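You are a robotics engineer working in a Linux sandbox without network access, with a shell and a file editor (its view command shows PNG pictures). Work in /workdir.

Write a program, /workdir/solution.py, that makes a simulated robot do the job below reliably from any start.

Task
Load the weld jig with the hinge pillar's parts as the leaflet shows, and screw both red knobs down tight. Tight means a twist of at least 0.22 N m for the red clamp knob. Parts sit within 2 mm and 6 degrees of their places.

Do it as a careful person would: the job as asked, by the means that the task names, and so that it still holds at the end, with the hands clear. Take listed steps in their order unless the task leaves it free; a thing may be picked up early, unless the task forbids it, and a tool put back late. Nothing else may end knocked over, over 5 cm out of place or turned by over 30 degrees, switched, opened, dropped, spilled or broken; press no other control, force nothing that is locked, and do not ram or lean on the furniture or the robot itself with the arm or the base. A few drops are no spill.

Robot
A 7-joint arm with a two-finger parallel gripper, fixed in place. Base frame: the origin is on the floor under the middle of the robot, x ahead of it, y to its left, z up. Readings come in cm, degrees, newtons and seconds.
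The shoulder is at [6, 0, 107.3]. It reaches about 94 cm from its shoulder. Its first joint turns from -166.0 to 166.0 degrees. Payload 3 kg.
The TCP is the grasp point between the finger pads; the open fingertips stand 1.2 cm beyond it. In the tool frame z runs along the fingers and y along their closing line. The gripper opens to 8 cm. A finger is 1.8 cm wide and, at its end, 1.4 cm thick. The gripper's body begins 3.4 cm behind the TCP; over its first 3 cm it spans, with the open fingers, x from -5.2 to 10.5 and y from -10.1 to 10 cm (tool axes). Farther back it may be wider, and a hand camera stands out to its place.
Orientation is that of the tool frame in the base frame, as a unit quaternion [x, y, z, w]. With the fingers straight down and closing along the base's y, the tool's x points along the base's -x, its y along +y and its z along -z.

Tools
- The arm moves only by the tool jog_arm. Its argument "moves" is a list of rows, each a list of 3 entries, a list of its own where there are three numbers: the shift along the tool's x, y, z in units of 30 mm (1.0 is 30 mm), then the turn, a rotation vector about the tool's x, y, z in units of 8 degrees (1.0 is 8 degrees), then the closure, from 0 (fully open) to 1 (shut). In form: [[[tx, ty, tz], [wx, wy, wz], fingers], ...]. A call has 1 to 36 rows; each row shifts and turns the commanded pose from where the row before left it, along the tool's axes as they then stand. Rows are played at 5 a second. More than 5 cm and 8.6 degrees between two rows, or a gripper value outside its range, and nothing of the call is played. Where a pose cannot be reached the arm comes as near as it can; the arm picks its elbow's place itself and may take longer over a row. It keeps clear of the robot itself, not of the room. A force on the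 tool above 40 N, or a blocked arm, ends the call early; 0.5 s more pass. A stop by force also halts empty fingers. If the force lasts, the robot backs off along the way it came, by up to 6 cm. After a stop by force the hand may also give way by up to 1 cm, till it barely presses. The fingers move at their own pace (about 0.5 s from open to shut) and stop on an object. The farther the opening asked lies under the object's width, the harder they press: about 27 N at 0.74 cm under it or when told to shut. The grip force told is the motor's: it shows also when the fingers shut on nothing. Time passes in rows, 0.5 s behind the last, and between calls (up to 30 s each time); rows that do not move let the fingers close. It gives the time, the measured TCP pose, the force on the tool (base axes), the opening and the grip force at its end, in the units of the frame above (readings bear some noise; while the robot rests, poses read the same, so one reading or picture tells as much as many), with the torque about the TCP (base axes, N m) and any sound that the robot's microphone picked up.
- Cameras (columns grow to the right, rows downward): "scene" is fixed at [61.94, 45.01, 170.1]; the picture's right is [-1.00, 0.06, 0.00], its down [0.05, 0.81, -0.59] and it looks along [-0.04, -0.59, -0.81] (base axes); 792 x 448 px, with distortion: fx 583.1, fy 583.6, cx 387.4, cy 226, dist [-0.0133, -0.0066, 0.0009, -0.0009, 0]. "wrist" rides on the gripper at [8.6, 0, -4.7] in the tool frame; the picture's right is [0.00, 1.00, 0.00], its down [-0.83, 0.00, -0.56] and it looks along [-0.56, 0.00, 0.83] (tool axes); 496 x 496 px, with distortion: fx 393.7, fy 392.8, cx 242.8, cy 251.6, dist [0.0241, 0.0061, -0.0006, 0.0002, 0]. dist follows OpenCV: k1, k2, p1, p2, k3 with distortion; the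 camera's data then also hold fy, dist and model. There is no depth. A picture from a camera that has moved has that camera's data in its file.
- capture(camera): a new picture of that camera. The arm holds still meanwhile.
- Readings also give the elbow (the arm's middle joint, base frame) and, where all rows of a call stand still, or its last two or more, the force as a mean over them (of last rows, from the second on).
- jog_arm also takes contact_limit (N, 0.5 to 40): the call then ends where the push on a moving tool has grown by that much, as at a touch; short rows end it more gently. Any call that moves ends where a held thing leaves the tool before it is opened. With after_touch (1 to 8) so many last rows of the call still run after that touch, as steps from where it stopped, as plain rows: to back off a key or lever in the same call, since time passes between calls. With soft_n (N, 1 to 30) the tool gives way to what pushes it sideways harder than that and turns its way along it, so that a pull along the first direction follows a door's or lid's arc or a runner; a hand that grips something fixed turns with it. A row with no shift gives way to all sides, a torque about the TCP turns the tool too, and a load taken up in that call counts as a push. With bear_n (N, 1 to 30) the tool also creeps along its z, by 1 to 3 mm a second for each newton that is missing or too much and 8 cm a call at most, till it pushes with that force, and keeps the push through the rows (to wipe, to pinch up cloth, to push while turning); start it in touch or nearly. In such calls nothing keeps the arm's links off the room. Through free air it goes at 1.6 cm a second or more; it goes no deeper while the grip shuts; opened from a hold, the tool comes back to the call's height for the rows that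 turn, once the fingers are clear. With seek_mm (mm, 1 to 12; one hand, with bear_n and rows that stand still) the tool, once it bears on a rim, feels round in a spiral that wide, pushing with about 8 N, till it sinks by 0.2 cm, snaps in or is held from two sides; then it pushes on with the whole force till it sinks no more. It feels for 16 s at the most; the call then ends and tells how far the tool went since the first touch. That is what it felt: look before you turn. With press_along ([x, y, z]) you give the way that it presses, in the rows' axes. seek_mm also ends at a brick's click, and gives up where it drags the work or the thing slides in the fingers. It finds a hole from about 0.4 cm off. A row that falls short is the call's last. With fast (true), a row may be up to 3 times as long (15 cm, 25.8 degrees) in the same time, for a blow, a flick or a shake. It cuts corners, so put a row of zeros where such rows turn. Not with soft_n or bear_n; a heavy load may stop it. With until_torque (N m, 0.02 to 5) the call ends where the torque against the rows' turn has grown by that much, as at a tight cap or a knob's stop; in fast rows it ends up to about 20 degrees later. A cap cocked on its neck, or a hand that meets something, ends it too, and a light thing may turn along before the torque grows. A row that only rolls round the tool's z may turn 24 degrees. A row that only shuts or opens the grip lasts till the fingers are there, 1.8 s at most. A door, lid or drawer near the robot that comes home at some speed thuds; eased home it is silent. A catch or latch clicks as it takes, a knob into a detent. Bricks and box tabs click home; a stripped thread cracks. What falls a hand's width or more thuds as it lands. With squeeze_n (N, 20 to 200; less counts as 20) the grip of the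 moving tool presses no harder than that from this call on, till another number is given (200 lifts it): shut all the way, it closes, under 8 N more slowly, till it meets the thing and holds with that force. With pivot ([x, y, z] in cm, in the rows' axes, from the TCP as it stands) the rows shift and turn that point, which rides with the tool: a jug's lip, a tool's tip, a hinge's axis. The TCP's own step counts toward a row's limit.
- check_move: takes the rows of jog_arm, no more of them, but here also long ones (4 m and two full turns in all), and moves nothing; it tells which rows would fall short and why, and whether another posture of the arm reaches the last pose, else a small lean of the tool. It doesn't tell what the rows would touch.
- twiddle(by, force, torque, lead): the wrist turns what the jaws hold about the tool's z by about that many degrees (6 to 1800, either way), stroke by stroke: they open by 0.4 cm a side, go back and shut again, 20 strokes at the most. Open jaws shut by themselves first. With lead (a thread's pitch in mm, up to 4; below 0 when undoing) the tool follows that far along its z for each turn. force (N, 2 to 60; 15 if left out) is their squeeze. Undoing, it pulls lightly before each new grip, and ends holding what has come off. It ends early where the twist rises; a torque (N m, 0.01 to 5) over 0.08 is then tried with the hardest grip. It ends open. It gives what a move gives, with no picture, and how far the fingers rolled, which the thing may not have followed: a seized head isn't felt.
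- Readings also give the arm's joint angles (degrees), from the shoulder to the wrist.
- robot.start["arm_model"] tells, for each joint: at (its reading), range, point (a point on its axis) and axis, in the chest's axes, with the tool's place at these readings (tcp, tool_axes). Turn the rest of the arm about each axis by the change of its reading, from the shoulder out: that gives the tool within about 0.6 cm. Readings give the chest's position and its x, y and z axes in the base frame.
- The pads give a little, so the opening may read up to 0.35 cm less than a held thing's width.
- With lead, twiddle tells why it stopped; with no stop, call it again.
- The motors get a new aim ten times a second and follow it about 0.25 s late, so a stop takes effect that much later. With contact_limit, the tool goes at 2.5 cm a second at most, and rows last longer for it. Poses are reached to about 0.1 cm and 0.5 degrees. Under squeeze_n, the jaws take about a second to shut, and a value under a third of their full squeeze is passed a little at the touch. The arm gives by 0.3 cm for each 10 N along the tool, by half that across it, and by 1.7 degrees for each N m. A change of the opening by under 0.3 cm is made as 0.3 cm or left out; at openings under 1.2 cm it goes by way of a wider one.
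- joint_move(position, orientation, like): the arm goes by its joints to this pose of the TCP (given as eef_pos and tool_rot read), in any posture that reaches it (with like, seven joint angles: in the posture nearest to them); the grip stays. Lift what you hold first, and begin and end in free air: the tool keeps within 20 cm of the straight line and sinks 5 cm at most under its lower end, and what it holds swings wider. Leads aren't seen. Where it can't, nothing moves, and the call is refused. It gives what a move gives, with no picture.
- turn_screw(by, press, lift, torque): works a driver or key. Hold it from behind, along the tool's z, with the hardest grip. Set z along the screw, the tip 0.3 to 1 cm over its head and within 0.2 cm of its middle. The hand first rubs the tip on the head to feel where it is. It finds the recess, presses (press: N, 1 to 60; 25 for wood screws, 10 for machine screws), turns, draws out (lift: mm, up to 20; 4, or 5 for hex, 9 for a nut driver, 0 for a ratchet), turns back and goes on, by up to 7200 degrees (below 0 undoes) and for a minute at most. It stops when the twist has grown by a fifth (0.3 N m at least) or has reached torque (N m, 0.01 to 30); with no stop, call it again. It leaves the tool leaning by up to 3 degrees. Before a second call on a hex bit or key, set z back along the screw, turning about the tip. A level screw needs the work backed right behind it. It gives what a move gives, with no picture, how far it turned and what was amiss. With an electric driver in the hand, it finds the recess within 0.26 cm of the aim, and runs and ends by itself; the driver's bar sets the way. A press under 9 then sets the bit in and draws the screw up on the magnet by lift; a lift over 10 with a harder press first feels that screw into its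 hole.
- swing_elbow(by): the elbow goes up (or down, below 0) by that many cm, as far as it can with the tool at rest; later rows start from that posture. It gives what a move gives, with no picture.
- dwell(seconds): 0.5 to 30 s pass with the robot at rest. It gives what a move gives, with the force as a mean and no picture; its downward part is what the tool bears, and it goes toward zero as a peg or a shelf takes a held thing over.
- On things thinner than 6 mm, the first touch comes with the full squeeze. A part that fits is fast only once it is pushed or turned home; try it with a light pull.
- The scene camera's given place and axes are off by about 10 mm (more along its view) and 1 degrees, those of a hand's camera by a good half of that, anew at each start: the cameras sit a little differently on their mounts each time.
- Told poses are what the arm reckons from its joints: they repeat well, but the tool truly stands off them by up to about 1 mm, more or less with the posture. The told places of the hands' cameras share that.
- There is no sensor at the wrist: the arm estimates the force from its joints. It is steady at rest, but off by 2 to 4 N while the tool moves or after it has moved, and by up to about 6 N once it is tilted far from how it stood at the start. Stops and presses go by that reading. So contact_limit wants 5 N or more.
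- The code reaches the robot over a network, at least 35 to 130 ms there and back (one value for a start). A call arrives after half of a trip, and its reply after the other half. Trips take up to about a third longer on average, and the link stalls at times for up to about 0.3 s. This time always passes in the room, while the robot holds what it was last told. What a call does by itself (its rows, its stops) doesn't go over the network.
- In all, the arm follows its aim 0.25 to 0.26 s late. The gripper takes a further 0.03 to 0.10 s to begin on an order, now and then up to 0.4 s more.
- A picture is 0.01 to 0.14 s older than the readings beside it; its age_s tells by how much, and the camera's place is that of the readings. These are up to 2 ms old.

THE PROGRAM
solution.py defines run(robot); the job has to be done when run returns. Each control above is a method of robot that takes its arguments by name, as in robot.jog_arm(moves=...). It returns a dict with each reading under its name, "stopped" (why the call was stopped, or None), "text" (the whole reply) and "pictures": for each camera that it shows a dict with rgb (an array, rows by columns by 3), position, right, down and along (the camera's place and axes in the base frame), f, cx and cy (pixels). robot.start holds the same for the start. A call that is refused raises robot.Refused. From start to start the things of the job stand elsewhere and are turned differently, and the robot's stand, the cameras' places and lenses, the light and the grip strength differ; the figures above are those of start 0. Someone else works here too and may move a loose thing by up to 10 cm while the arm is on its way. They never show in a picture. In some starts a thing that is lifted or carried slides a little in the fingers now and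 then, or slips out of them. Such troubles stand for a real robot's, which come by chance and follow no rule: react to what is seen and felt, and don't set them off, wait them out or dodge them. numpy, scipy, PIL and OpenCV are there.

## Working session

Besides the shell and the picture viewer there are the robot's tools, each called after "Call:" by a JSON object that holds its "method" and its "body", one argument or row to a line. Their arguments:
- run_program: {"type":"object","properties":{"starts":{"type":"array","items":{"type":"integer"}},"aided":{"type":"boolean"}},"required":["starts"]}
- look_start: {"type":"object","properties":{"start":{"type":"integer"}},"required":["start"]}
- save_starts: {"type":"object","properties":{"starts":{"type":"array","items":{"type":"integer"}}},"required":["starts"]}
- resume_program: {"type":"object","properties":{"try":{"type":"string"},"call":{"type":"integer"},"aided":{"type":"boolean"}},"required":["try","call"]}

Start 0 reads:
time_s: 0.0
eef_pos: [39.15, 12.35, 105.69]
tool_rot: [0.0, 1.0, 0.0, 0.0]
force: [0.0, 0.0, 0.0]
moment: [0.0, 0.0, 0.0]
finger_gap: 8.0
finger_force: 0.2
joint angles: [24.3, -34.2, -3.7, 153.6, -2.4, 60.6, 22.4]
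elbow: [-3.81, -5.01, 138.1]
chest position: [-0.01, -0.01, 107.31]
chest axes: [[1.0, 0.0, 0.0], [0.0, 1.0, 0.0], [0.0, 0.0, 1.0]]
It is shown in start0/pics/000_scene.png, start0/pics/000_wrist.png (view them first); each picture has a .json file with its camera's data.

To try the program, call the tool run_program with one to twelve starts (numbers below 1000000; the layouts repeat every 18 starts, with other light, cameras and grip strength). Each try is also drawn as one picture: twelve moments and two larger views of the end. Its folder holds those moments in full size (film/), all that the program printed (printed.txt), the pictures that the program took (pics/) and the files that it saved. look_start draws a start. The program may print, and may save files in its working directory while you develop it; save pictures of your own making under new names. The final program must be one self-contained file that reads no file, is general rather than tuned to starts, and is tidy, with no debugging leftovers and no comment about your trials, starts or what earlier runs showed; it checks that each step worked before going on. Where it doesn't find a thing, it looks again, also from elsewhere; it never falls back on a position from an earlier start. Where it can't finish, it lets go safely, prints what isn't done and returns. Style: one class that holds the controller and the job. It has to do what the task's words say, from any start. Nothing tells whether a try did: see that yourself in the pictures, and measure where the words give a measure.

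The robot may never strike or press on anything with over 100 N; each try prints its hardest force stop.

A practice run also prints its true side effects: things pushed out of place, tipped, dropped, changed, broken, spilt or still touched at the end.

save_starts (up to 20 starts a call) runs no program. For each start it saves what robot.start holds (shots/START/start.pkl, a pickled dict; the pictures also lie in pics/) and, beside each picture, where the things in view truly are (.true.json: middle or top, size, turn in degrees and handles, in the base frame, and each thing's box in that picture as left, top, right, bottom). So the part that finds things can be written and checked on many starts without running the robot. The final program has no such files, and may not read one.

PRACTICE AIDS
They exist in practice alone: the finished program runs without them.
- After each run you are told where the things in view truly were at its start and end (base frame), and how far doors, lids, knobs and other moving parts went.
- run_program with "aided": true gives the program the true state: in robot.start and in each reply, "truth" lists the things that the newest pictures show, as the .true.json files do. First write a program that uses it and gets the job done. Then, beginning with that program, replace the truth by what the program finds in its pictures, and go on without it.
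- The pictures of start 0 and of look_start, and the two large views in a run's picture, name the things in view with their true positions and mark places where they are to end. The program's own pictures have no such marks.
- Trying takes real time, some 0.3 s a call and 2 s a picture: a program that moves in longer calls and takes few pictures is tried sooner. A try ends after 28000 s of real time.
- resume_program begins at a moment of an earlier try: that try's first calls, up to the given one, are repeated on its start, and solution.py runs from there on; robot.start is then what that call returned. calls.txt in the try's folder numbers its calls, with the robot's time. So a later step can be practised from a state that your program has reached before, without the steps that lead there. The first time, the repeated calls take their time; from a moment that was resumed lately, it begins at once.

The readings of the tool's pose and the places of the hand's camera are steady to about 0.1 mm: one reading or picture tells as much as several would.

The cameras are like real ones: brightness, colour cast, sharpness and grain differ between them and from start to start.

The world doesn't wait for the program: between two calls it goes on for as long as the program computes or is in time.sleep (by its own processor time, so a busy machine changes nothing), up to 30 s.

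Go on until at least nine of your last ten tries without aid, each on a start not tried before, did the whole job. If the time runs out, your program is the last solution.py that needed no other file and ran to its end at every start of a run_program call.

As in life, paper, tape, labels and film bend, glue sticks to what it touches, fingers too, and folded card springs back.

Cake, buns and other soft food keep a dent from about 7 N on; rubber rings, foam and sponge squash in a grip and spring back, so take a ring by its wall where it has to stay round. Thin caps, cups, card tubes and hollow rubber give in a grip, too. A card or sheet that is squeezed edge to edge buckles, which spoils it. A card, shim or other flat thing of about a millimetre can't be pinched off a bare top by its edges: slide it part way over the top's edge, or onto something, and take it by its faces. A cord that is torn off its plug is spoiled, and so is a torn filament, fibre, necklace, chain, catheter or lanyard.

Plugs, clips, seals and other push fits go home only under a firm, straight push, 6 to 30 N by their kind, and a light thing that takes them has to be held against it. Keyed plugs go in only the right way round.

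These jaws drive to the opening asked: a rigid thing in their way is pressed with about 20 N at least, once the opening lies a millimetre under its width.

```bash
cd /workdir; ls -laR . | head -50; cat start0/pics/*.json; nproc; free -g; python3 -c "import sys,numpy,scipy,cv2;print(sys.version,numpy.__version__,scipy.__version__,cv2.__version__)"
```

```text
.:
total 16
drwxr-xr-x  4 agent agent 4096 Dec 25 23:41 .
drwxr-xr-x 22 root  root  4096 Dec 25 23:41 ..
drwxr-xr-x  2 agent agent 4096 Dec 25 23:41 pics
drwxr-xr-x  3 agent agent 4096 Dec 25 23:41 start0

./pics:
total 8
drwxr-xr-x 2 agent agent 4096 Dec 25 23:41 .
drwxr-xr-x 4 agent agent 4096 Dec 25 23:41 ..

./start0:
total 12
drwxr-xr-x 3 agent agent 4096 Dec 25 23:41 .
drwxr-xr-x 4 agent agent 4096 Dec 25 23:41 ..
drwxr-xr-x 2 agent agent 4096 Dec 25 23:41 pics

./start0/pics:
total 880
drwxr-xr-x 2 agent agent   4096 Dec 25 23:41 .
drwxr-xr-x 3 agent agent   4096 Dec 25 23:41 ..
-rw-r--r-- 1 agent agent    274 Jan  1  1970 000_scene.json
-rw-r--r-- 1 agent agent 604934 Jan  1  1970 000_scene.png
-rw-r--r-- 1 agent agent    273 Jan  1  1970 000_wrist.json
-rw-r--r-- 1 agent agent 276776 Jan  1  1970 000_wrist.png
{"position": [61.94, 45.01, 170.1], "right": [-0.9979, 0.0642, 0.0], "down": [0.0519, 0.807, -0.5883], "along": [-0.0378, -0.5871, -0.8087], "f": 583.1, "cx": 387.4, "cy": 226.0, "fy": 583.6, "dist": [-0.0133, -0.0066, 0.0009, -0.0009, 0], "model": "radial", "age_s": 0.097}{"position": [30.57, 12.41, 110.45], "right": [0.0006, 1.0, -0.0001], "down": [0.8275, -0.0004, 0.5614], "along": [0.5615, -0.0005, -0.8275], "f": 393.7, "cx": 242.8, "cy": 251.6, "fy": 392.8, "dist": [0.0241, 0.0061, -0.0006, 0.0002, 0], "model": "radial", "age_s": 0.082}2
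               total        used        free      shared  buff/cache   available
Mem:               3           0           3           0           0           3
Swap:              0           0           0
3.13.15 (main, Aug  5 2026, 12:25:43) [GCC 15.3.0] 2.3.5 1.16.1 4.12.0
```

View /workdir/start0/pics/000_scene.png

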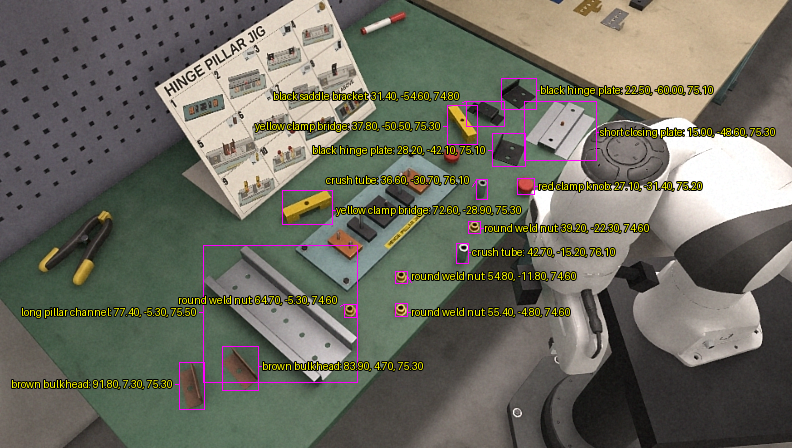

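View /workdir/start0/pics/000_wrist.png

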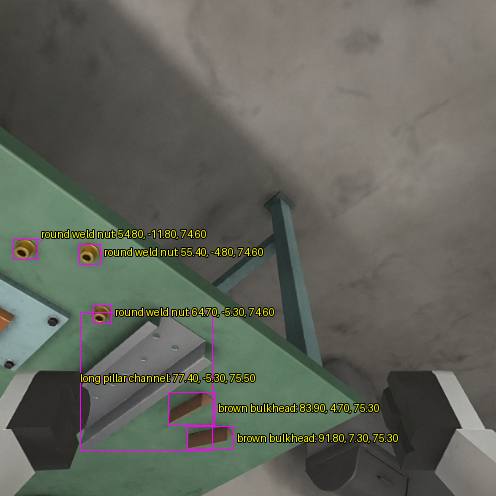

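Call:
{"method": "save_starts", "body": {
  "starts": [0,1,2,3,4,5,6,7,8,9,10,11,12,13,14,15,16,17]
}}

```text
shots/0: start.pkl, pics/000_scene.true.json, pics/000_wrist.true.json
shots/1: start.pkl, pics/000_scene.true.json, pics/000_wrist.true.json
shots/2: start.pkl, pics/000_scene.true.json, pics/000_wrist.true.json
shots/3: start.pkl, pics/000_scene.true.json, pics/000_wrist.true.json
shots/4: start.pkl, pics/000_scene.true.json, pics/000_wrist.true.json
shots/5: start.pkl, pics/000_scene.true.json, pics/000_wrist.true.json
shots/6: start.pkl, pics/000_scene.true.json, pics/000_wrist.true.json
shots/7: start.pkl, pics/000_scene.true.json, pics/000_wrist.true.json
shots/8: start.pkl, pics/000_scene.true.json, pics/000_wrist.true.json
shots/9: start.pkl, pics/000_scene.true.json, pics/000_wrist.true.json
shots/10: start.pkl, pics/000_scene.true.json, pics/000_wrist.true.json
shots/11: start.pkl, pics/000_scene.true.json, pics/000_wrist.true.json
shots/12: start.pkl, pics/000_scene.true.json, pics/000_wrist.true.json
shots/13: start.pkl, pics/000_scene.true.json, pics/000_wrist.true.json
shots/14: start.pkl, pics/000_scene.true.json, pics/000_wrist.true.json
shots/15: start.pkl, pics/000_scene.true.json, pics/000_wrist.true.json
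shots/16: start.pkl, pics/000_scene.true.json, pics/000_wrist.true.json
shots/17: start.pkl, pics/000_scene.true.json, pics/000_wrist.true.json
```

Call:
{"method": "look_start", "body": {
  "start": 1
}}

```text
time_s: 0.0
eef_pos: [40.27, 19.86, 110.25]
tool_rot: [0.0, 1.0, 0.0, 0.0]
force: [0.0, 0.0, 0.0]
moment: [0.0, 0.0, 0.0]
finger_gap: 8.0
finger_force: 0.0
joint angles: [29.7, -28.2, 0.3, 142.2, 0.2, 66.0, 29.9]
elbow: [-0.7, -3.72, 139.09]
chest position: [-0.0, 0.0, 107.31]
chest axes: [[1.0, 0.0002, 0.0], [-0.0002, 1.0, 0.0], [0.0, 0.0, 1.0]]
pictures: runs/002_start1/pics/000_scene.png, runs/002_start1/pics/000_wrist.png
```

```bash
cd /workdir; ls -R shots/0 runs; cat shots/0/pics/000_scene.true.json; echo; python3 -c "
import pickle
d=pickle.load(open('shots/0/start.pkl','rb'))
for k,v in d.items():
    if k=='pictures':
        for c,p in v.items(): print(c,{a:(b if a!='rgb' else b.shape) for a,b in p.items()})
    else: print(k,v)
"
```

```text
runs:
002_start1

runs/002_start1:
pics

runs/002_start1/pics:
000_scene.json
000_scene.png
000_wrist.json
000_wrist.png

shots/0:
pics
start.pkl

shots/0/pics:
000_scene.json
000_scene.png
000_scene.true.json
000_wrist.json
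000_wrist.png
000_wrist.true.json
{"time_s": 0.0, "things": [{"name": "long pillar channel", "centre": [77.4, -5.3, 75.5], "size": [29.0, 10.4, 3.0], "yaw": -45.0, "tilt": 0, "foot_top_z": [74.0, 77.0], "box": [203, 245, 357, 382]}, {"name": "black hinge plate", "centre": [28.2, -42.1, 75.1], "size": [5.7, 6.2, 2.2], "yaw": -29.0, "tilt": 0, "foot_top_z": [74.0, 76.2], "box": [492, 133, 525, 166]}, {"name": "brown bulkhead", "centre": [91.8, 7.3, 75.3], "size": [2.7, 6.8, 2.6], "yaw": -161.0, "tilt": 0, "foot_top_z": [74.0, 76.6], "box": [179, 362, 204, 409]}, {"name": "crush tube", "centre": [42.7, -15.2, 76.1], "size": [1.8, 1.8, 4.2], "yaw": 147.0, "tilt": 0, "foot_top_z": [74.0, 78.2], "box": [456, 243, 468, 263]}, {"name": "yellow clamp bridge", "centre": [72.6, -28.9, 75.3], "size": [2.2, 10.0, 2.6], "yaw": -64.0, "tilt": 0, "foot_top_z": [74.0, 76.6], "box": [282, 190, 332, 224]}, {"name": "black hinge plate", "centre": [22.5, -60.0, 75.1], "size": [5.7, 6.2, 2.2], "yaw": -51.0, "tilt": 0, "foot_top_z": [74.0, 76.2], "box": [501, 78, 536, 109]}, {"name": "brown bulkhead", "centre": [83.9, 4.7, 75.3], "size": [2.7, 6.8, 2.6], "yaw": -140.0, "tilt": 0, "foot_top_z": [74.0, 76.6], "box": [222, 346, 258, 390]}, {"name": "crush tube", "centre": [36.6, -30.7, 76.1], "size": [1.8, 1.8, 4.2], "yaw": -134.0, "tilt": 0, "foot_top_z": [74.0, 78.2], "box": [476, 179, 487, 199]}, {"name": "yellow clamp bridge", "centre": [37.8, -50.5, 75.3], "size": [2.2, 10.0, 2.6], "yaw": -161.0, "tilt": 0, "foot_top_z": [74.0, 76.6], "box": [447, 105, 477, 144]}, {"name": "round weld nut", "centre": [39.2, -22.3, 74.6], "size": [2.2, 2.2, 1.3], "yaw": 42.0, "tilt": 0, "foot_top_z": [74.0, 75.3], "box": [468, 221, 480, 233]}, {"name": "round weld nut", "centre": [55.4, -4.8, 74.6], "size": [2.2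, 2.2, 1.3], "yaw": -27.0, "tilt": 0, "foot_top_z": [74.0, 75.3], "box": [395, 303, 407, 316]}, {"name": "round weld nut", "centre": [54.8, -11.8, 74.6], "size": [2.2, 2.2, 1.3], "yaw": -133.0, "tilt": 0, "foot_top_z": [74.0, 75.3], "box": [395, 271, 407, 283]}, {"name": "round weld nut", "centre": [64.7, -5.3, 74.6], "size": [2.2, 2.2, 1.3], "yaw": -152.0, "tilt": 0, "foot_top_z": [74.0, 75.3], "box": [344, 304, 356, 317]}, {"name": "short closing plate", "centre": [15.0, -48.6, 75.3], "size": [15.6, 10.4, 2.6], "yaw": 51.0, "tilt": 0, "foot_top_z": [74.0, 76.6], "box": [524, 101, 596, 160]}, {"name": "black saddle bracket", "centre": [31.4, -54.6, 74.8], "size": [3.4, 8.4, 1.6], "yaw": -131.0, "tilt": 0, "foot_top_z": [74.0, 75.6], "box": [466, 101, 504, 126]}, {"name": "red clamp knob", "centre": [27.1, -31.4, 75.2], "size": [3.4, 3.4, 2.4], "yaw": -173.0, "tilt": 0, "foot_top_z": [74.0, 76.4], "box": [517, 178, 534, 194]}]}
stopped None
text time_s: 0.0
eef_pos: [39.15, 12.35, 105.69]
tool_rot: [0.0, 1.0, 0.0, 0.0]
force: [0.0, 0.0, 0.0]
moment: [0.0, 0.0, 0.0]
finger_gap: 8.0
finger_force: 0.2
joint angles: [24.3, -34.2, -3.7, 153.6, -2.4, 60.6, 22.4]
elbow: [-3.81, -5.01, 138.1]
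chest position: [-0.01, -0.01, 107.31]
chest axes: [[1.0, 0.0, 0.0], [0.0, 1.0, 0.0], [0.0, 0.0, 1.0]]
time_s 0.0
eef_pos [39.15, 12.35, 105.69]
tool_rot [0.0, 1.0, 0.0, 0.0]
force [0.0, 0.0, 0.0]
moment [0.0, 0.0, 0.0]
finger_gap 8.0
finger_force 0.2
joint angles [24.3, -34.2, -3.7, 153.6, -2.4, 60.6, 22.4]
elbow [-3.81, -5.01, 138.1]
chest position [-0.01, -0.01, 107.31]
chest axes [[1.0, 0.0, 0.0], [0.0, 1.0, 0.0], [0.0, 0.0, 1.0]]
scene {'position': array([ 61.94,  45.01, 170.1 ]), 'right': array([-0.9979,  0.0642,  0.    ]), 'down': array([ 0.0519,  0.807 , -0.5883]), 'along': array([-0.0378, -0.5871, -0.8087]), 'f': 583.1, 'cx': 387.4, 'cy': 226.0, 'fy': 583.6, 'dist': array([-0.0133, -0.0066,  0.0009, -0.0009,  0.    ]), 'model': 'radial', 'age_s': 0.097, 'rgb': (448, 792, 3)}
wrist {'position': array([ 30.57,  12.41, 110.45]), 'right': array([ 6.e-04,  1.e+00, -1.e-04]), 'down': array([ 8.275e-01, -4.000e-04,  5.614e-01]), 'along': array([ 5.615e-01, -5.000e-04, -8.275e-01]), 'f': 393.7, 'cx': 242.8, 'cy': 251.6, 'fy': 392.8, 'dist': array([ 0.0241,  0.0061, -0.0006,  0.0002,  0.    ]), 'model': 'radial', 'age_s': 0.082, 'rgb': (496, 496, 3)}
arm_model {'at': [24.29, -34.25, -3.68, 153.6, -2.36, 60.64, 22.42], 'range': [[-164.0, 164.0], [-99.0, 99.0], [-164.0, 164.0], [6.0, 174.0], [-164.0, 164.0], [-33.0, 179.0], [-209.0, 119.0]], 'point': [[6.0, 0.0, 0.0], [6.0, 0.0, 0.0], [-10.21, -7.32, 26.12], [-3.79, -5.0, 30.75], [31.01, 8.98, 19.1], [31.01, 8.98, 19.1], [39.14, 12.34, 8.39]], 'axis': [[0.0, 0.0, 1.0], [-0.4114, 0.9115, 0.0], [-0.5129, -0.2315, 0.8266], [-0.3621, 0.9314, 0.0361], [0.8055, 0.3322, -0.4907], [-0.3811, 0.9245, 0.0003], [-0.0006, 0.0001, -1.0]], 'slides': [False, False, False, False, False, False, False], 'tcp': [39.14, 12.34, -1.61], 'tool_axes':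 [[-1.0, 0.0003, 0.0006], [0.0003, 1.0, 0.0001], [-0.0006, 0.0001, -1.0]]}
```

View /workdir/runs/002_start1/pics/000_scene.png

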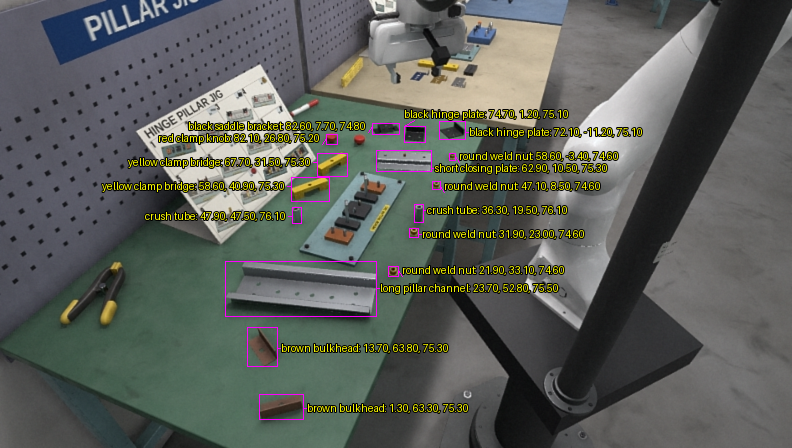

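```bash
cd /workdir; mkdir -p tmp; python3 -c "
import pickle,numpy as np,cv2,json
ims=[];ws=[]
for s in range(18):
    d=pickle.load(open(f'shots/{s}/start.pkl','rb'))
    im=d['pictures']['scene']['rgb'].copy(); cv2.putText(im,str(s),(10,30),0,1,(255,255,0),2)
    print(s,im.shape,d['eef_pos'],d['tool_rot'],d['chest position'],d['pictures']['scene']['position'],d['pictures']['scene']['f'],d['pictures']['wrist']['f'],d['pictures']['wrist']['rgb'].shape, d['pictures']['wrist']['position']-np.array(d['eef_pos']), d['pictures']['wrist']['along'])
    ims.append(cv2.resize(im,(792,448)))
for k in range(3):
    m=np.vstack([np.hstack(ims[k*6+2*r:k*6+2*r+2]) for r in range(3)])
    cv2.imwrite(f'tmp/m{k}.png',m[...,::-1])
"
```

```text
0 (448, 792, 3) [39.15, 12.35, 105.69] [0.0, 1.0, 0.0, 0.0] [-0.01, -0.01, 107.31] [ 61.94  45.01 170.1 ] 583.1 393.7 (496, 496, 3) [-8.58  0.06  4.76] [ 5.615e-01 -5.000e-04 -8.275e-01]
1 (448, 792, 3) [40.27, 19.86, 110.25] [0.0, 1.0, 0.0, 0.0] [-0.0, 0.0, 107.31] [-41.55  62.57 146.09] 454.6 393.7 (496, 496, 3) [-8.68  0.    4.77] [ 0.5624 -0.0009 -0.8269]
2 (448, 792, 3) [41.7, 19.4, 101.8] [0.0, 1.0, 0.0, 0.0] [0.01, -0.0, 107.3] [-34.53  69.93 164.85] 487.3 393.7 (496, 496, 3) [-8.46  0.02  4.76] [ 0.5629 -0.0013 -0.8265]
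3 (448, 792, 3) [38.28, 29.74, 108.83] [-0.001, 1.0, 0.0, -0.001] [0.01, -0.0, 107.3] [ 67.52 -60.58 188.99] 547.8 393.7 (496, 496, 3) [-8.76 -0.09  4.6 ] [ 0.5618  0.0013 -0.8272]
4 (448, 792, 3) [47.37, 10.69, 105.26] [0.0, 1.0, 0.0, 0.0] [-0.01, 0.0, 107.31] [ 16.54  74.43 171.88] 488.2 393.7 (496, 496, 3) [-8.65  0.05  4.74] [ 5.628e-01 -5.000e-04 -8.265e-01]
5 (448, 792, 3) [38.38, 26.07, 106.48] [0.0, 1.0, 0.001, 0.0] [-0.0, -0.01, 107.28] [-68.45  69.37 181.41] 603.8 393.7 (496, 496, 3) [-8.48  0.03  4.77] [ 0.5621  0.0015 -0.827 ]
6 (448, 792, 3) [47.26, -11.07, 107.62] [0.0, 1.0, 0.0, 0.0] [-0.02, 0.01, 107.28] [ 20.07  72.99 170.55] 477.9 393.7 (496, 496, 3) [-8.51 -0.07  4.78] [ 5.629e-01 -6.000e-04 -8.265e-01]
7 (448, 792, 3) [36.53, 25.73, 108.63] [0.0, 1.0, 0.0, 0.0] [-0.01, -0.0, 107.31] [-42.46  49.71 166.48] 535.5 393.7 (496, 496, 3) [-8.59 -0.11  4.75] [ 5.626e-01 -3.000e-04 -8.268e-01]
8 (448, 792, 3) [38.04, 15.98, 101.71] [0.0, 1.0, 0.0, 0.001] [0.01, -0.0, 107.3] [-53.12  65.21 147.27] 576.9 393.7 (496, 496, 3) [-8.52  0.    4.75] [ 0.5638  0.0009 -0.826 ]
9 (448, 792, 3) [3.48, 46.21, 102.82] [0.0, 1.0, -0.001, 0.0] [0.01, -0.0, 107.29] [ 53.71 -52.03 198.14] 603.8 393.7 (496, 496, 3) [-8.5   0.09  4.76] [ 0.5632 -0.002  -0.8263]
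10 (448, 792, 3) [49.29, -9.73, 101.78] [0.0, 1.0, 0.0, 0.001] [-0.0, -0.0, 107.31] [-51.51 -81.58 174.63] 580.8 393.7 (496, 496, 3) [-8.47  0.02  4.77] [ 5.637e-01  2.000e-04 -8.260e-01]
11 (448, 792, 3) [30.59, 35.83, 111.37] [0.0, 1.0, 0.0, 0.0] [0.0, 0.01, 107.29] [-48.99  43.13 141.56] 603.8 393.7 (496, 496, 3) [-8.63 -0.07  4.75] [ 5.634e-01  2.000e-04 -8.262e-01]
12 (448, 792, 3) [15.91, 45.69, 109.54] [-0.001, 1.0, 0.0, 0.0] [0.01, -0.01, 107.29] [ 42.4  -46.68 151.78] 483.0 393.7 (496, 496, 3) [-8.62  0.01  4.78] [ 0.563   0.0018 -0.8265]
13 (448, 792, 3) [43.62, 15.14, 102.29] [0.001, 1.0, 0.0, 0.0] [0.02, 0.0, 107.29] [-14.84 -79.1  179.67] 603.8 393.7 (496, 496, 3) [-8.62 -0.04  4.77] [ 0.5628 -0.0016 -0.8266]
14 (448, 792, 3) [11.38, 41.34, 108.99] [0.0, 1.0, 0.0, 0.0] [-0.0, -0.02, 107.28] [ 72.44 -30.29 145.86] 428.1 393.7 (496, 496, 3) [-8.67  0.02  4.75] [ 0.5619 -0.0015 -0.8272]
15 (448, 792, 3) [33.16, 44.25, 106.15] [0.0, 1.0, 0.0, 0.0] [-0.01, 0.01, 107.3] [-46.56  45.12 156.99] 537.9 393.7 (496, 496, 3) [-8.59  0.13  4.76] [ 0.5638 -0.0013 -0.8259]
16 (448, 792, 3) [25.75, 33.51, 102.05] [0.0, 1.0, 0.0, 0.0] [-0.01, -0.01, 107.31] [-77.17  77.88 164.17] 603.8 393.7 (496, 496, 3) [-8.48 -0.05  4.76] [ 0.5628  0.0019 -0.8267]
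17 (448, 792, 3) [7.87, 38.91, 112.22] [0.001, 1.0, 0.001, 0.0] [0.0, -0.01, 107.29] [ 43.97 -26.56 172.68] 442.5 393.7 (496, 496, 3) [-8.55 -0.1   4.73] [ 0.5622  0.0013 -0.827 ]
```

View /workdir/tmp/m0.png

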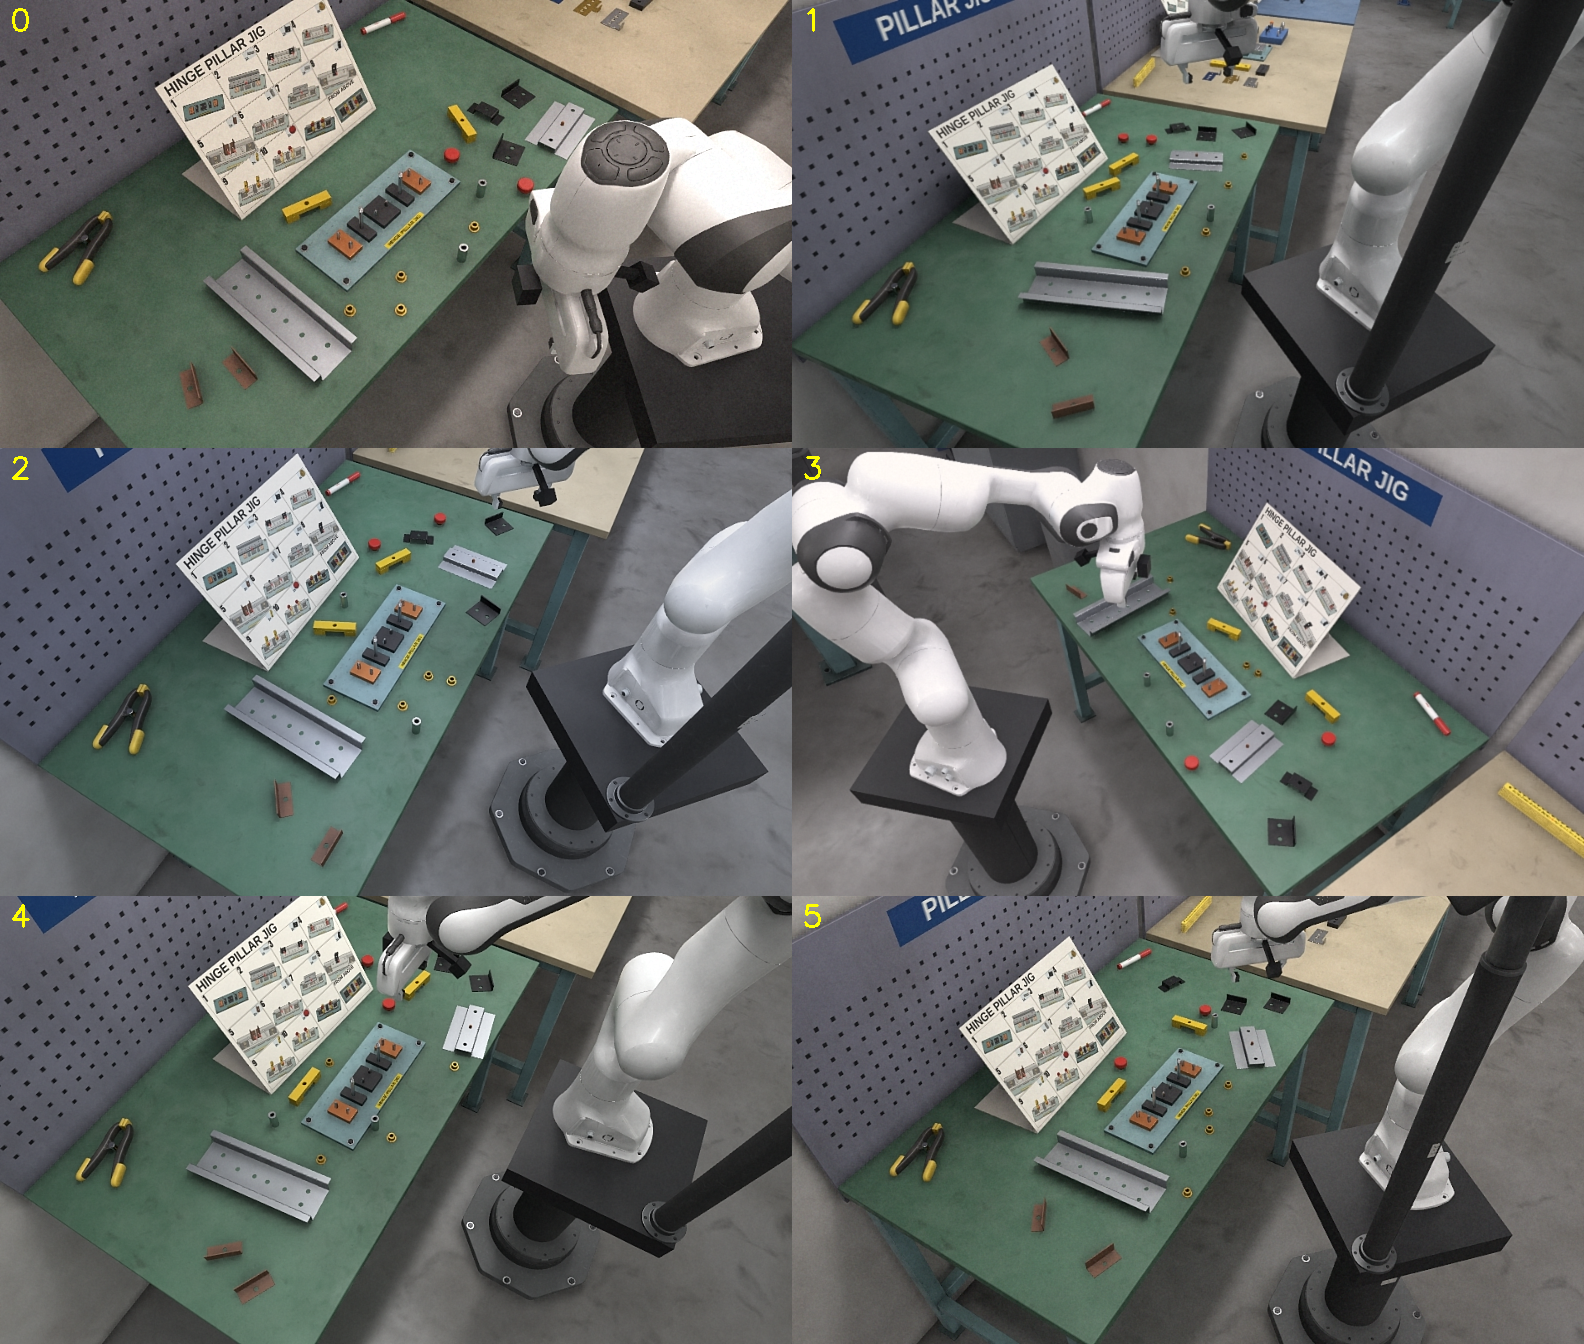

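View /workdir/tmp/m1.png

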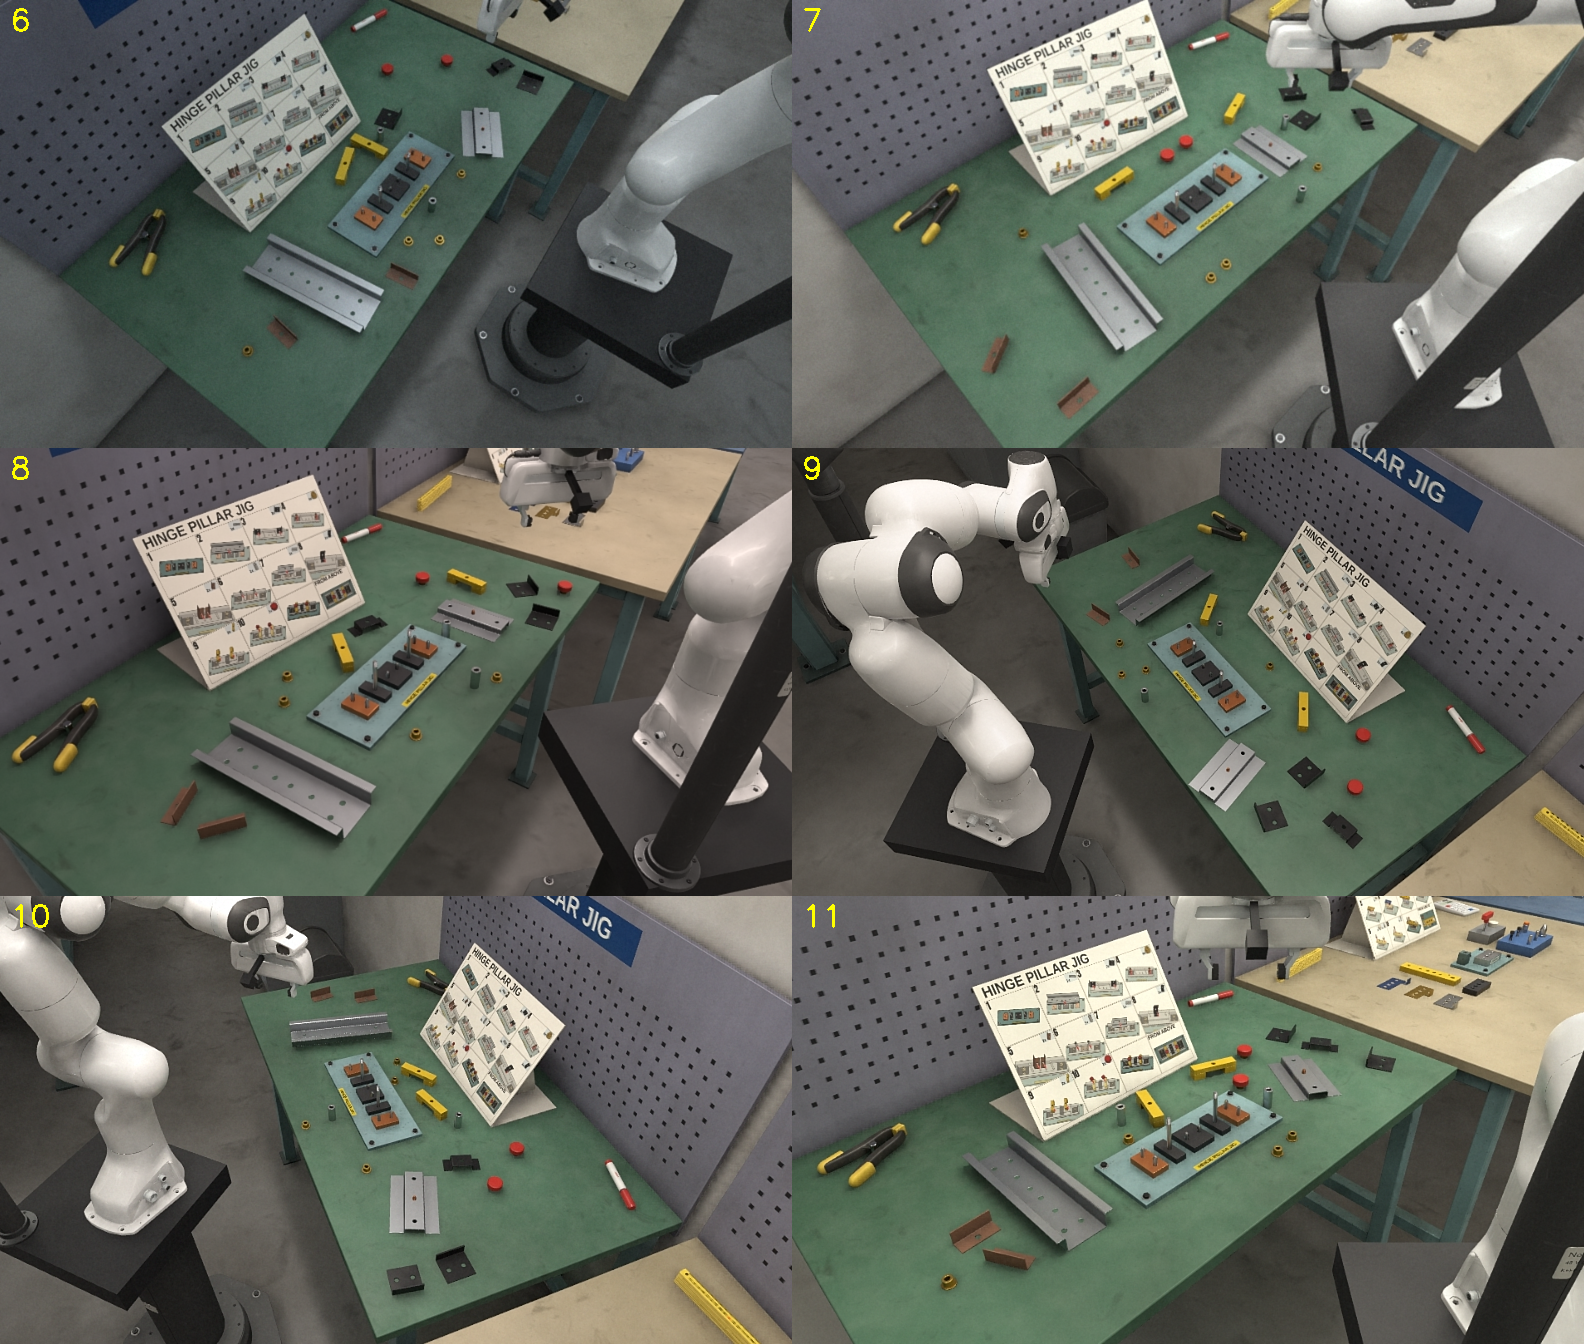

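```bash
cd /workdir; python3 -c "
import json,collections
for s in range(18):
    a=json.load(open(f'shots/{s}/pics/000_scene.true.json'))['things']
    print(s,len(a),collections.Counter(t['name'] for t in a).most_common() if s<2 else '')
    print('   ',[(t['name'].split()[-1][:4],t['centre'][:2],t['yaw']) for t in a])
names={}
for s in range(18):
  for c in ['scene','wrist']:
    for t in json.load(open(f'shots/{s}/pics/000_{c}.true.json'))['things']:
        names.setdefault(t['name'],set()).add((tuple(t['size']),tuple(t['foot_top_z']),tuple(sorted(t.keys()))))
for k,v in names.items(): print(k,v)
"
```

```text
0 16 [('round weld nut', 4), ('black hinge plate', 2), ('brown bulkhead', 2), ('crush tube', 2), ('yellow clamp bridge', 2), ('long pillar channel', 1), ('short closing plate', 1), ('black saddle bracket', 1), ('red clamp knob', 1)]
    [('chan', [77.4, -5.3], -45.0), ('plat', [28.2, -42.1], -29.0), ('bulk', [91.8, 7.3], -161.0), ('tube', [42.7, -15.2], 147.0), ('brid', [72.6, -28.9], -64.0), ('plat', [22.5, -60.0], -51.0), ('bulk', [83.9, 4.7], -140.0), ('tube', [36.6, -30.7], -134.0), ('brid', [37.8, -50.5], -161.0), ('nut', [39.2, -22.3], 42.0), ('nut', [55.4, -4.8], -27.0), ('nut', [54.8, -11.8], -133.0), ('nut', [64.7, -5.3], -152.0), ('plat', [15.0, -48.6], 51.0), ('brac', [31.4, -54.6], -131.0), ('knob', [27.1, -31.4], -173.0)]
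1 16 [('round weld nut', 4), ('black hinge plate', 2), ('brown bulkhead', 2), ('crush tube', 2), ('yellow clamp bridge', 2), ('long pillar channel', 1), ('short closing plate', 1), ('black saddle bracket', 1), ('red clamp knob', 1)]
    [('chan', [23.7, 52.8], -121.0), ('plat', [72.1, -11.2], -90.0), ('bulk', [1.3, 63.3], 172.0), ('tube', [47.9, 47.5], 18.0), ('brid', [58.6, 40.9], 10.0), ('plat', [74.7, 1.2], -32.0), ('bulk', [13.7, 63.8], -75.0), ('tube', [36.3, 19.5], -179.0), ('brid', [67.7, 31.5], -155.0), ('nut', [47.1, 8.5], 83.0), ('nut', [31.9, 23.0], 70.0), ('nut', [21.9, 33.1], 15.0), ('nut', [58.6, -3.4], 3.0), ('plat', [62.9, 10.5], 61.0), ('brac', [82.6, 7.7], 173.0), ('knob', [82.1, 26.8], 37.0)]
2 16 
    [('chan', [17.3, 75.8], 41.0), ('plat', [65.0, 8.0], 13.0), ('bulk', [-8.1, 74.6], -136.0), ('tube', [48.3, 57.5], -43.0), ('brid', [40.7, 61.6], 160.0), ('plat', [35.8, 25.4], -63.0), ('bulk', [2.8, 80.5], 85.0), ('tube', [9.7, 51.6], -33.0), ('brid', [58.8, 41.5], -162.0), ('nut', [21.9, 66.8], -77.0), ('nut', [16.1, 52.5], -95.0), ('nut', [19.0, 40.1], 23.0), ('nut', [21.8, 44.6], 76.0), ('plat', [52.1, 21.4], 42.0), ('brac', [66.6, 31.7], -24.0), ('knob', [71.4, 23.7], 92.0)]
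3 16 
    [('chan', [26.7, 59.2], 51.0), ('plat', [79.2, -3.9], 6.0), ('tube', [50.0, 17.0], 164.0), ('brid', [58.0, 54.9], -110.0), ('plat', [76.5, 28.9], -30.0), ('bulk', [10.4, 63.7], -121.0), ('tube', [40.8, 31.4], 0.0), ('brid', [86.9, 31.9], -133.0), ('nut', [37.8, 75.2], 109.0), ('nut', [69.5, 40.8], -146.0), ('nut', [41.7, 60.3], 172.0), ('nut', [66.1, 43.0], -129.0), ('plat', [69.4, 15.8], 55.0), ('brac', [82.4, 8.4], -116.0), ('knob', [57.0, 8.7], -163.0), ('knob', [88.6, 21.9], 87.0)]
4 16 
    [('chan', [61.1, 50.0], 6.0), ('plat', [55.7, -29.4], -74.0), ('bulk', [48.2, 68.6], -28.0), ('tube', [66.6, 37.3], 4.0), ('brid', [66.0, 26.0], 0.0), ('plat', [44.3, -27.5], -147.0), ('bulk', [57.9, 65.9], 131.0), ('tube', [46.3, 26.9], -129.0), ('brid', [58.7, -16.7], 173.0), ('nut', [38.1, 2.4], -35.0), ('nut', [65.4, 16.6], 76.0), ('nut', [41.8, 27.4], -97.0), ('nut', [52.5, 39.8], 111.0), ('plat', [39.7, -10.0], -78.0), ('brac', [67.9, -20.7], 12.0), ('knob', [75.1, -18.2], 42.0)]
5 16 
    [('chan', [16.7, 66.9], 48.0), ('plat', [66.6, 6.7], -43.0), ('bulk', [-5.0, 70.0], 27.0), ('tube', [18.2, 47.8], 102.0), ('brid', [40.5, 60.3], 48.0), ('plat', [69.1, 19.2], -35.0), ('bulk', [9.1, 81.5], -100.0), ('tube', [61.8, 27.3], -126.0), ('brid', [62.4, 34.5], 138.0), ('nut', [7.4, 49.6], 16.0), ('nut', [29.4, 38.4], 144.0), ('nut', [23.8, 39.8], -143.0), ('nut', [37.4, 30.9], 150.0), ('plat', [50.0, 20.2], -9.0), ('brac', [84.8, 34.1], -154.0), ('knob', [67.8, 28.3], 86.0)]
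6 16 
    [('chan', [54.9, 47.6], 6.0), ('plat', [43.1, -35.2], -83.0), ('bulk', [40.1, 35.3], -83.0), ('tube', [44.1, 16.4], 66.0), ('brid', [68.2, 18.5], -158.0), ('plat', [68.8, -1.4], -167.0), ('bulk', [53.6, 59.7], -97.0), ('tube', [66.3, 5.8], -130.0), ('brid', [66.8, 10.1], -87.0), ('nut', [56.9, 66.5], -179.0), ('nut', [43.4, 3.4], -123.0), ('nut', [38.1, 22.5], -109.0), ('nut', [43.8, 26.8], 156.0), ('plat', [45.6, -11.4], -58.0), ('brac', [53.1, -36.6], -23.0), ('knob', [66.8, -28.7], -123.0)]
7 16 
    [('chan', [14.4, 66.3], -142.0), ('plat', [76.5, 20.3], -171.0), ('bulk', [-8.5, 67.7], 46.0), ('tube', [62.7, 24.1], 154.0), ('brid', [41.9, 65.7], 45.0), ('plat', [65.9, 18.5], -132.0), ('bulk', [-0.3, 84.2], -101.0), ('tube', [38.4, 23.2], 135.0), ('brid', [68.8, 36.5], -113.0), ('nut', [27.9, 84.5], -24.0), ('nut', [20.3, 40.8], 164.0), ('nut', [48.5, 17.6], -175.0), ('nut', [16.9, 44.0], -9.0), ('plat', [54.7, 28.5], 44.0), ('brac', [66.6, 3.0], 100.0), ('knob', [51.1, 53.8], 67.0)]
8 16 
    [('chan', [8.9, 69.3], 47.0), ('plat', [57.8, 9.5], -90.0), ('bulk', [7.1, 85.1], -115.0), ('tube', [25.7, 31.8], 137.0), ('brid', [39.5, 55.3], -85.0), ('plat', [44.4, 10.0], -38.0), ('bulk', [2.0, 78.5], -172.0), ('tube', [42.2, 32.9], 24.0), ('brid', [61.8, 22.2], 128.0), ('nut', [27.6, 67.9], -126.0), ('nut', [14.7, 46.0], 77.0), ('nut', [26.8, 26.9], 109.0), ('nut', [34.9, 66.9], -157.0), ('plat', [47.7, 25.1], 45.0), ('brac', [49.2, 48.6], 22.0), ('knob', [65.1, 32.3], 36.0)]
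9 16 
    [('chan', [24.2, 71.2], 54.0), ('plat', [60.7, 8.3], -153.0), ('bulk', [10.7, 83.0], 42.0), ('tube', [26.8, 33.5], 76.0), ('brid', [37.5, 65.9], -6.0), ('plat', [67.4, 20.5], -41.0), ('bulk', [7.5, 58.4], 61.0), ('tube', [41.5, 58.9], -50.0), ('brid', [65.5, 36.4], -177.0), ('nut', [16.0, 50.2], 68.0), ('nut', [24.9, 42.5], -40.0), ('nut', [56.2, 49.7], -169.0), ('nut', [19.2, 39.9], -32.0), ('plat', [50.0, 16.9], -118.0), ('brac', [76.1, 8.1], 53.0), ('knob', [79.9, 32.1], 133.0)]
10 16 
    [('chan', [72.9, -13.9], 124.0), ('plat', [5.1, -61.8], -145.0), ('bulk', [88.7, 0.6], 52.0), ('tube', [49.8, -57.6], -61.0), ('brid', [63.3, -42.1], -12.0), ('plat', [11.8, -69.9], 45.0), ('bulk', [93.5, -12.6], 45.0), ('tube', [39.8, -28.2], 108.0), ('brid', [53.4, -49.4], -31.0), ('nut', [59.2, -36.9], 134.0), ('nut', [34.8, -23.4], 143.0), ('nut', [27.9, -43.1], -90.0), ('nut', [67.1, -34.3], 104.0), ('plat', [23.2, -56.6], 22.0), ('brac', [38.0, -62.5], -154.0), ('knob', [46.7, -73.1], -16.0)]
11 16 
    [('chan', [27.0, 69.7], 45.0), ('plat', [70.3, 1.8], 67.0), ('bulk', [12.7, 70.2], 165.0), ('tube', [53.0, 28.7], 88.0), ('brid', [66.1, 39.2], -156.0), ('plat', [83.8, 22.5], -113.0), ('bulk', [17.1, 76.6], 48.0), ('tube', [47.1, 57.3], 104.0), ('brid', [50.6, 52.0], -66.0), ('nut', [8.0, 77.9], 111.0), ('nut', [41.6, 55.5], 117.0), ('nut', [38.0, 28.3], 176.0), ('nut', [42.4, 25.1], 157.0), ('plat', [63.6, 20.0], 14.0), ('brac', [78.0, 14.1], 167.0), ('knob', [60.4, 33.6], 41.0)]
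12 16 
    [('chan', [14.9, 62.7], 38.0), ('plat', [61.0, -3.7], -3.0), ('bulk', [-1.3, 65.2], 28.0), ('tube', [15.7, 49.0], 148.0), ('brid', [32.8, 25.9], -112.0), ('plat', [67.4, 8.4], 75.0), ('bulk', [11.3, 76.7], 86.0), ('tube', [16.2, 38.1], -4.0), ('brid', [54.3, 39.9], -155.0), ('nut', [36.5, 57.4], -103.0), ('nut', [-2.1, 53.7], 101.0), ('nut', [33.7, 16.2], -116.0), ('nut', [19.6, 41.2], 12.0), ('plat', [52.7, 13.0], 36.0), ('brac', [67.8, 23.4], 171.0), ('knob', [62.7, 35.5], -93.0)]
13 16 
    [('chan', [50.1, 38.3], 1.0), ('plat', [38.9, -19.0], -13.0), ('bulk', [52.8, 53.5], 72.0), ('tube', [66.4, -17.0], -21.0), ('brid', [68.3, 18.5], 62.0), ('plat', [56.1, -45.6], 170.0), ('bulk', [40.4, 48.5], -45.0), ('tube', [45.8, 16.1], -150.0), ('brid', [67.7, -0.8], 141.0), ('nut', [42.6, 9.4], 32.0), ('nut', [47.4, 29.7], 179.0), ('nut', [38.7, -5.8], 140.0), ('nut', [52.6, -13.5], 95.0), ('plat', [53.7, -25.3], 21.0), ('brac', [44.2, -44.5], 90.0), ('knob', [40.7, -29.5], 15.0)]
14 16 
    [('chan', [22.6, 78.1], 29.0), ('plat', [47.9, 25.3], -16.0), ('bulk', [3.1, 80.5], 140.0), ('tube', [40.1, 36.1], 79.0), ('brid', [54.2, 59.0], 150.0), ('plat', [74.9, 43.1], -131.0), ('bulk', [3.3, 68.2], -89.0), ('tube', [59.1, 13.6], 0.0), ('brid', [27.2, 42.3], 43.0), ('nut', [17.8, 55.6], -106.0), ('nut', [37.1, 73.0], 52.0), ('nut', [31.8, 34.4], -23.0), ('nut', [21.4, 49.9], 48.0), ('plat', [62.2, 34.4], -135.0), ('brac', [66.9, 10.1], 35.0), ('knob', [75.7, 27.7], 86.0)]
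15 16 
    [('chan', [14.2, 55.1], 22.0), ('plat', [62.9, -6.1], 49.0), ('bulk', [0.4, 60.3], -46.0), ('tube', [67.0, 13.4], -80.0), ('brid', [39.8, 54.1], -130.0), ('plat', [58.7, 33.9], -67.0), ('bulk', [3.2, 80.0], 34.0), ('tube', [31.0, 19.0], -134.0), ('brid', [80.7, 23.1], 106.0), ('nut', [35.6, 28.1], 63.0), ('nut', [23.4, 36.4], -34.0), ('nut', [39.9, 21.4], 86.0), ('nut', [48.2, 44.2], 179.0), ('plat', [47.5, 8.9], 135.0), ('brac', [65.8, 25.7], 143.0), ('knob', [51.8, 20.6], 164.0)]
16 16 
    [('chan', [16.6, 60.5], 46.0), ('plat', [64.1, -3.6], -106.0), ('bulk', [-4.2, 71.7], 101.0), ('tube', [59.9, 29.4], 156.0), ('brid', [41.8, 59.6], 67.0), ('plat', [70.0, 9.8], -166.0), ('bulk', [22.1, 81.1], 128.0), ('tube', [43.9, 50.2], -150.0), ('brid', [66.9, 26.2], 86.0), ('nut', [37.5, 24.1], -161.0), ('nut', [28.1, 33.6], -53.0), ('nut', [24.0, 35.2], 141.0), ('nut', [16.8, 39.3], 22.0), ('plat', [48.5, 15.5], -154.0), ('brac', [52.6, 43.4], 177.0), ('knob', [77.8, 30.7], 148.0)]
17 16 
    [('chan', [15.9, 60.8], 49.0), ('plat', [68.3, -1.1], 6.0), ('bulk', [-4.0, 68.9], -165.0), ('tube', [50.9, 2.3], -57.0), ('brid', [40.7, 52.6], -134.0), ('plat', [78.8, 38.9], 95.0), ('bulk', [10.1, 77.7], 20.0), ('tube', [37.5, 23.2], -63.0), ('brid', [56.3, 37.4], 68.0), ('nut', [16.8, 46.4], 36.0), ('nut', [27.7, 33.0], -136.0), ('nut', [38.0, 14.6], -96.0), ('nut', [32.3, 29.3], -149.0), ('plat', [55.3, 18.5], -123.0), ('brac', [77.1, 17.8], 47.0), ('knob', [76.0, 28.1], -169.0)]
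long pillar channel {((29.0, 10.4, 3.0), (74.0, 77.0), ('centre', 'foot_top_z', 'name', 'size', 'tilt', 'yaw')), ((29.0, 10.4, 3.0), (74.0, 77.0), ('box', 'centre', 'foot_top_z', 'name', 'size', 'tilt', 'yaw'))}
black hinge plate {((5.7, 6.2, 2.2), (74.0, 76.2), ('centre', 'foot_top_z', 'name', 'size', 'tilt', 'yaw')), ((5.7, 6.2, 2.2), (74.0, 76.2), ('box', 'centre', 'foot_top_z', 'name', 'size', 'tilt', 'yaw'))}
brown bulkhead {((2.7, 6.8, 2.6), (74.0, 76.6), ('centre', 'foot_top_z', 'name', 'size', 'tilt', 'yaw')), ((2.7, 6.8, 2.6), (74.0, 76.6), ('box', 'centre', 'foot_top_z', 'name', 'size', 'tilt', 'yaw'))}
crush tube {((1.8, 1.8, 4.2), (74.0, 78.2), ('centre', 'foot_top_z', 'name', 'size', 'tilt', 'yaw')), ((1.8, 1.8, 4.2), (74.0, 78.2), ('box', 'centre', 'foot_top_z', 'name', 'size', 'tilt', 'yaw'))}
yellow clamp bridge {((2.2, 10.0, 2.6), (74.0, 76.6), ('box', 'centre', 'foot_top_z', 'name', 'size', 'tilt', 'yaw')), ((2.2, 10.0, 2.6), (74.0, 76.6), ('centre', 'foot_top_z', 'name', 'size', 'tilt', 'yaw'))}
round weld nut {((2.2, 2.2, 1.3), (74.0, 75.3), ('centre', 'foot_top_z', 'name', 'size', 'tilt', 'yaw')), ((2.2, 2.2, 1.3), (74.0, 75.3), ('box', 'centre', 'foot_top_z', 'name', 'size', 'tilt', 'yaw'))}
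short closing plate {((15.6, 10.4, 2.6), (74.0, 76.6), ('centre', 'foot_top_z', 'name', 'size', 'tilt', 'yaw')), ((15.6, 10.4, 2.6), (74.0, 76.6), ('box', 'centre', 'foot_top_z', 'name', 'size', 'tilt', 'yaw'))}
black saddle bracket {((3.4, 8.4, 1.6), (74.0, 75.6), ('centre', 'foot_top_z', 'name', 'size', 'tilt', 'yaw')), ((3.4, 8.4, 1.6), (74.0, 75.6), ('box', 'centre', 'foot_top_z', 'name', 'size', 'tilt', 'yaw'))}
red clamp knob {((3.4, 3.4, 2.4), (74.0, 76.4), ('centre', 'foot_top_z', 'name', 'size', 'tilt', 'yaw')), ((3.4, 3.4, 2.4), (74.0, 76.4), ('box', 'centre', 'foot_top_z', 'name', 'size', 'tilt', 'yaw'))}
```

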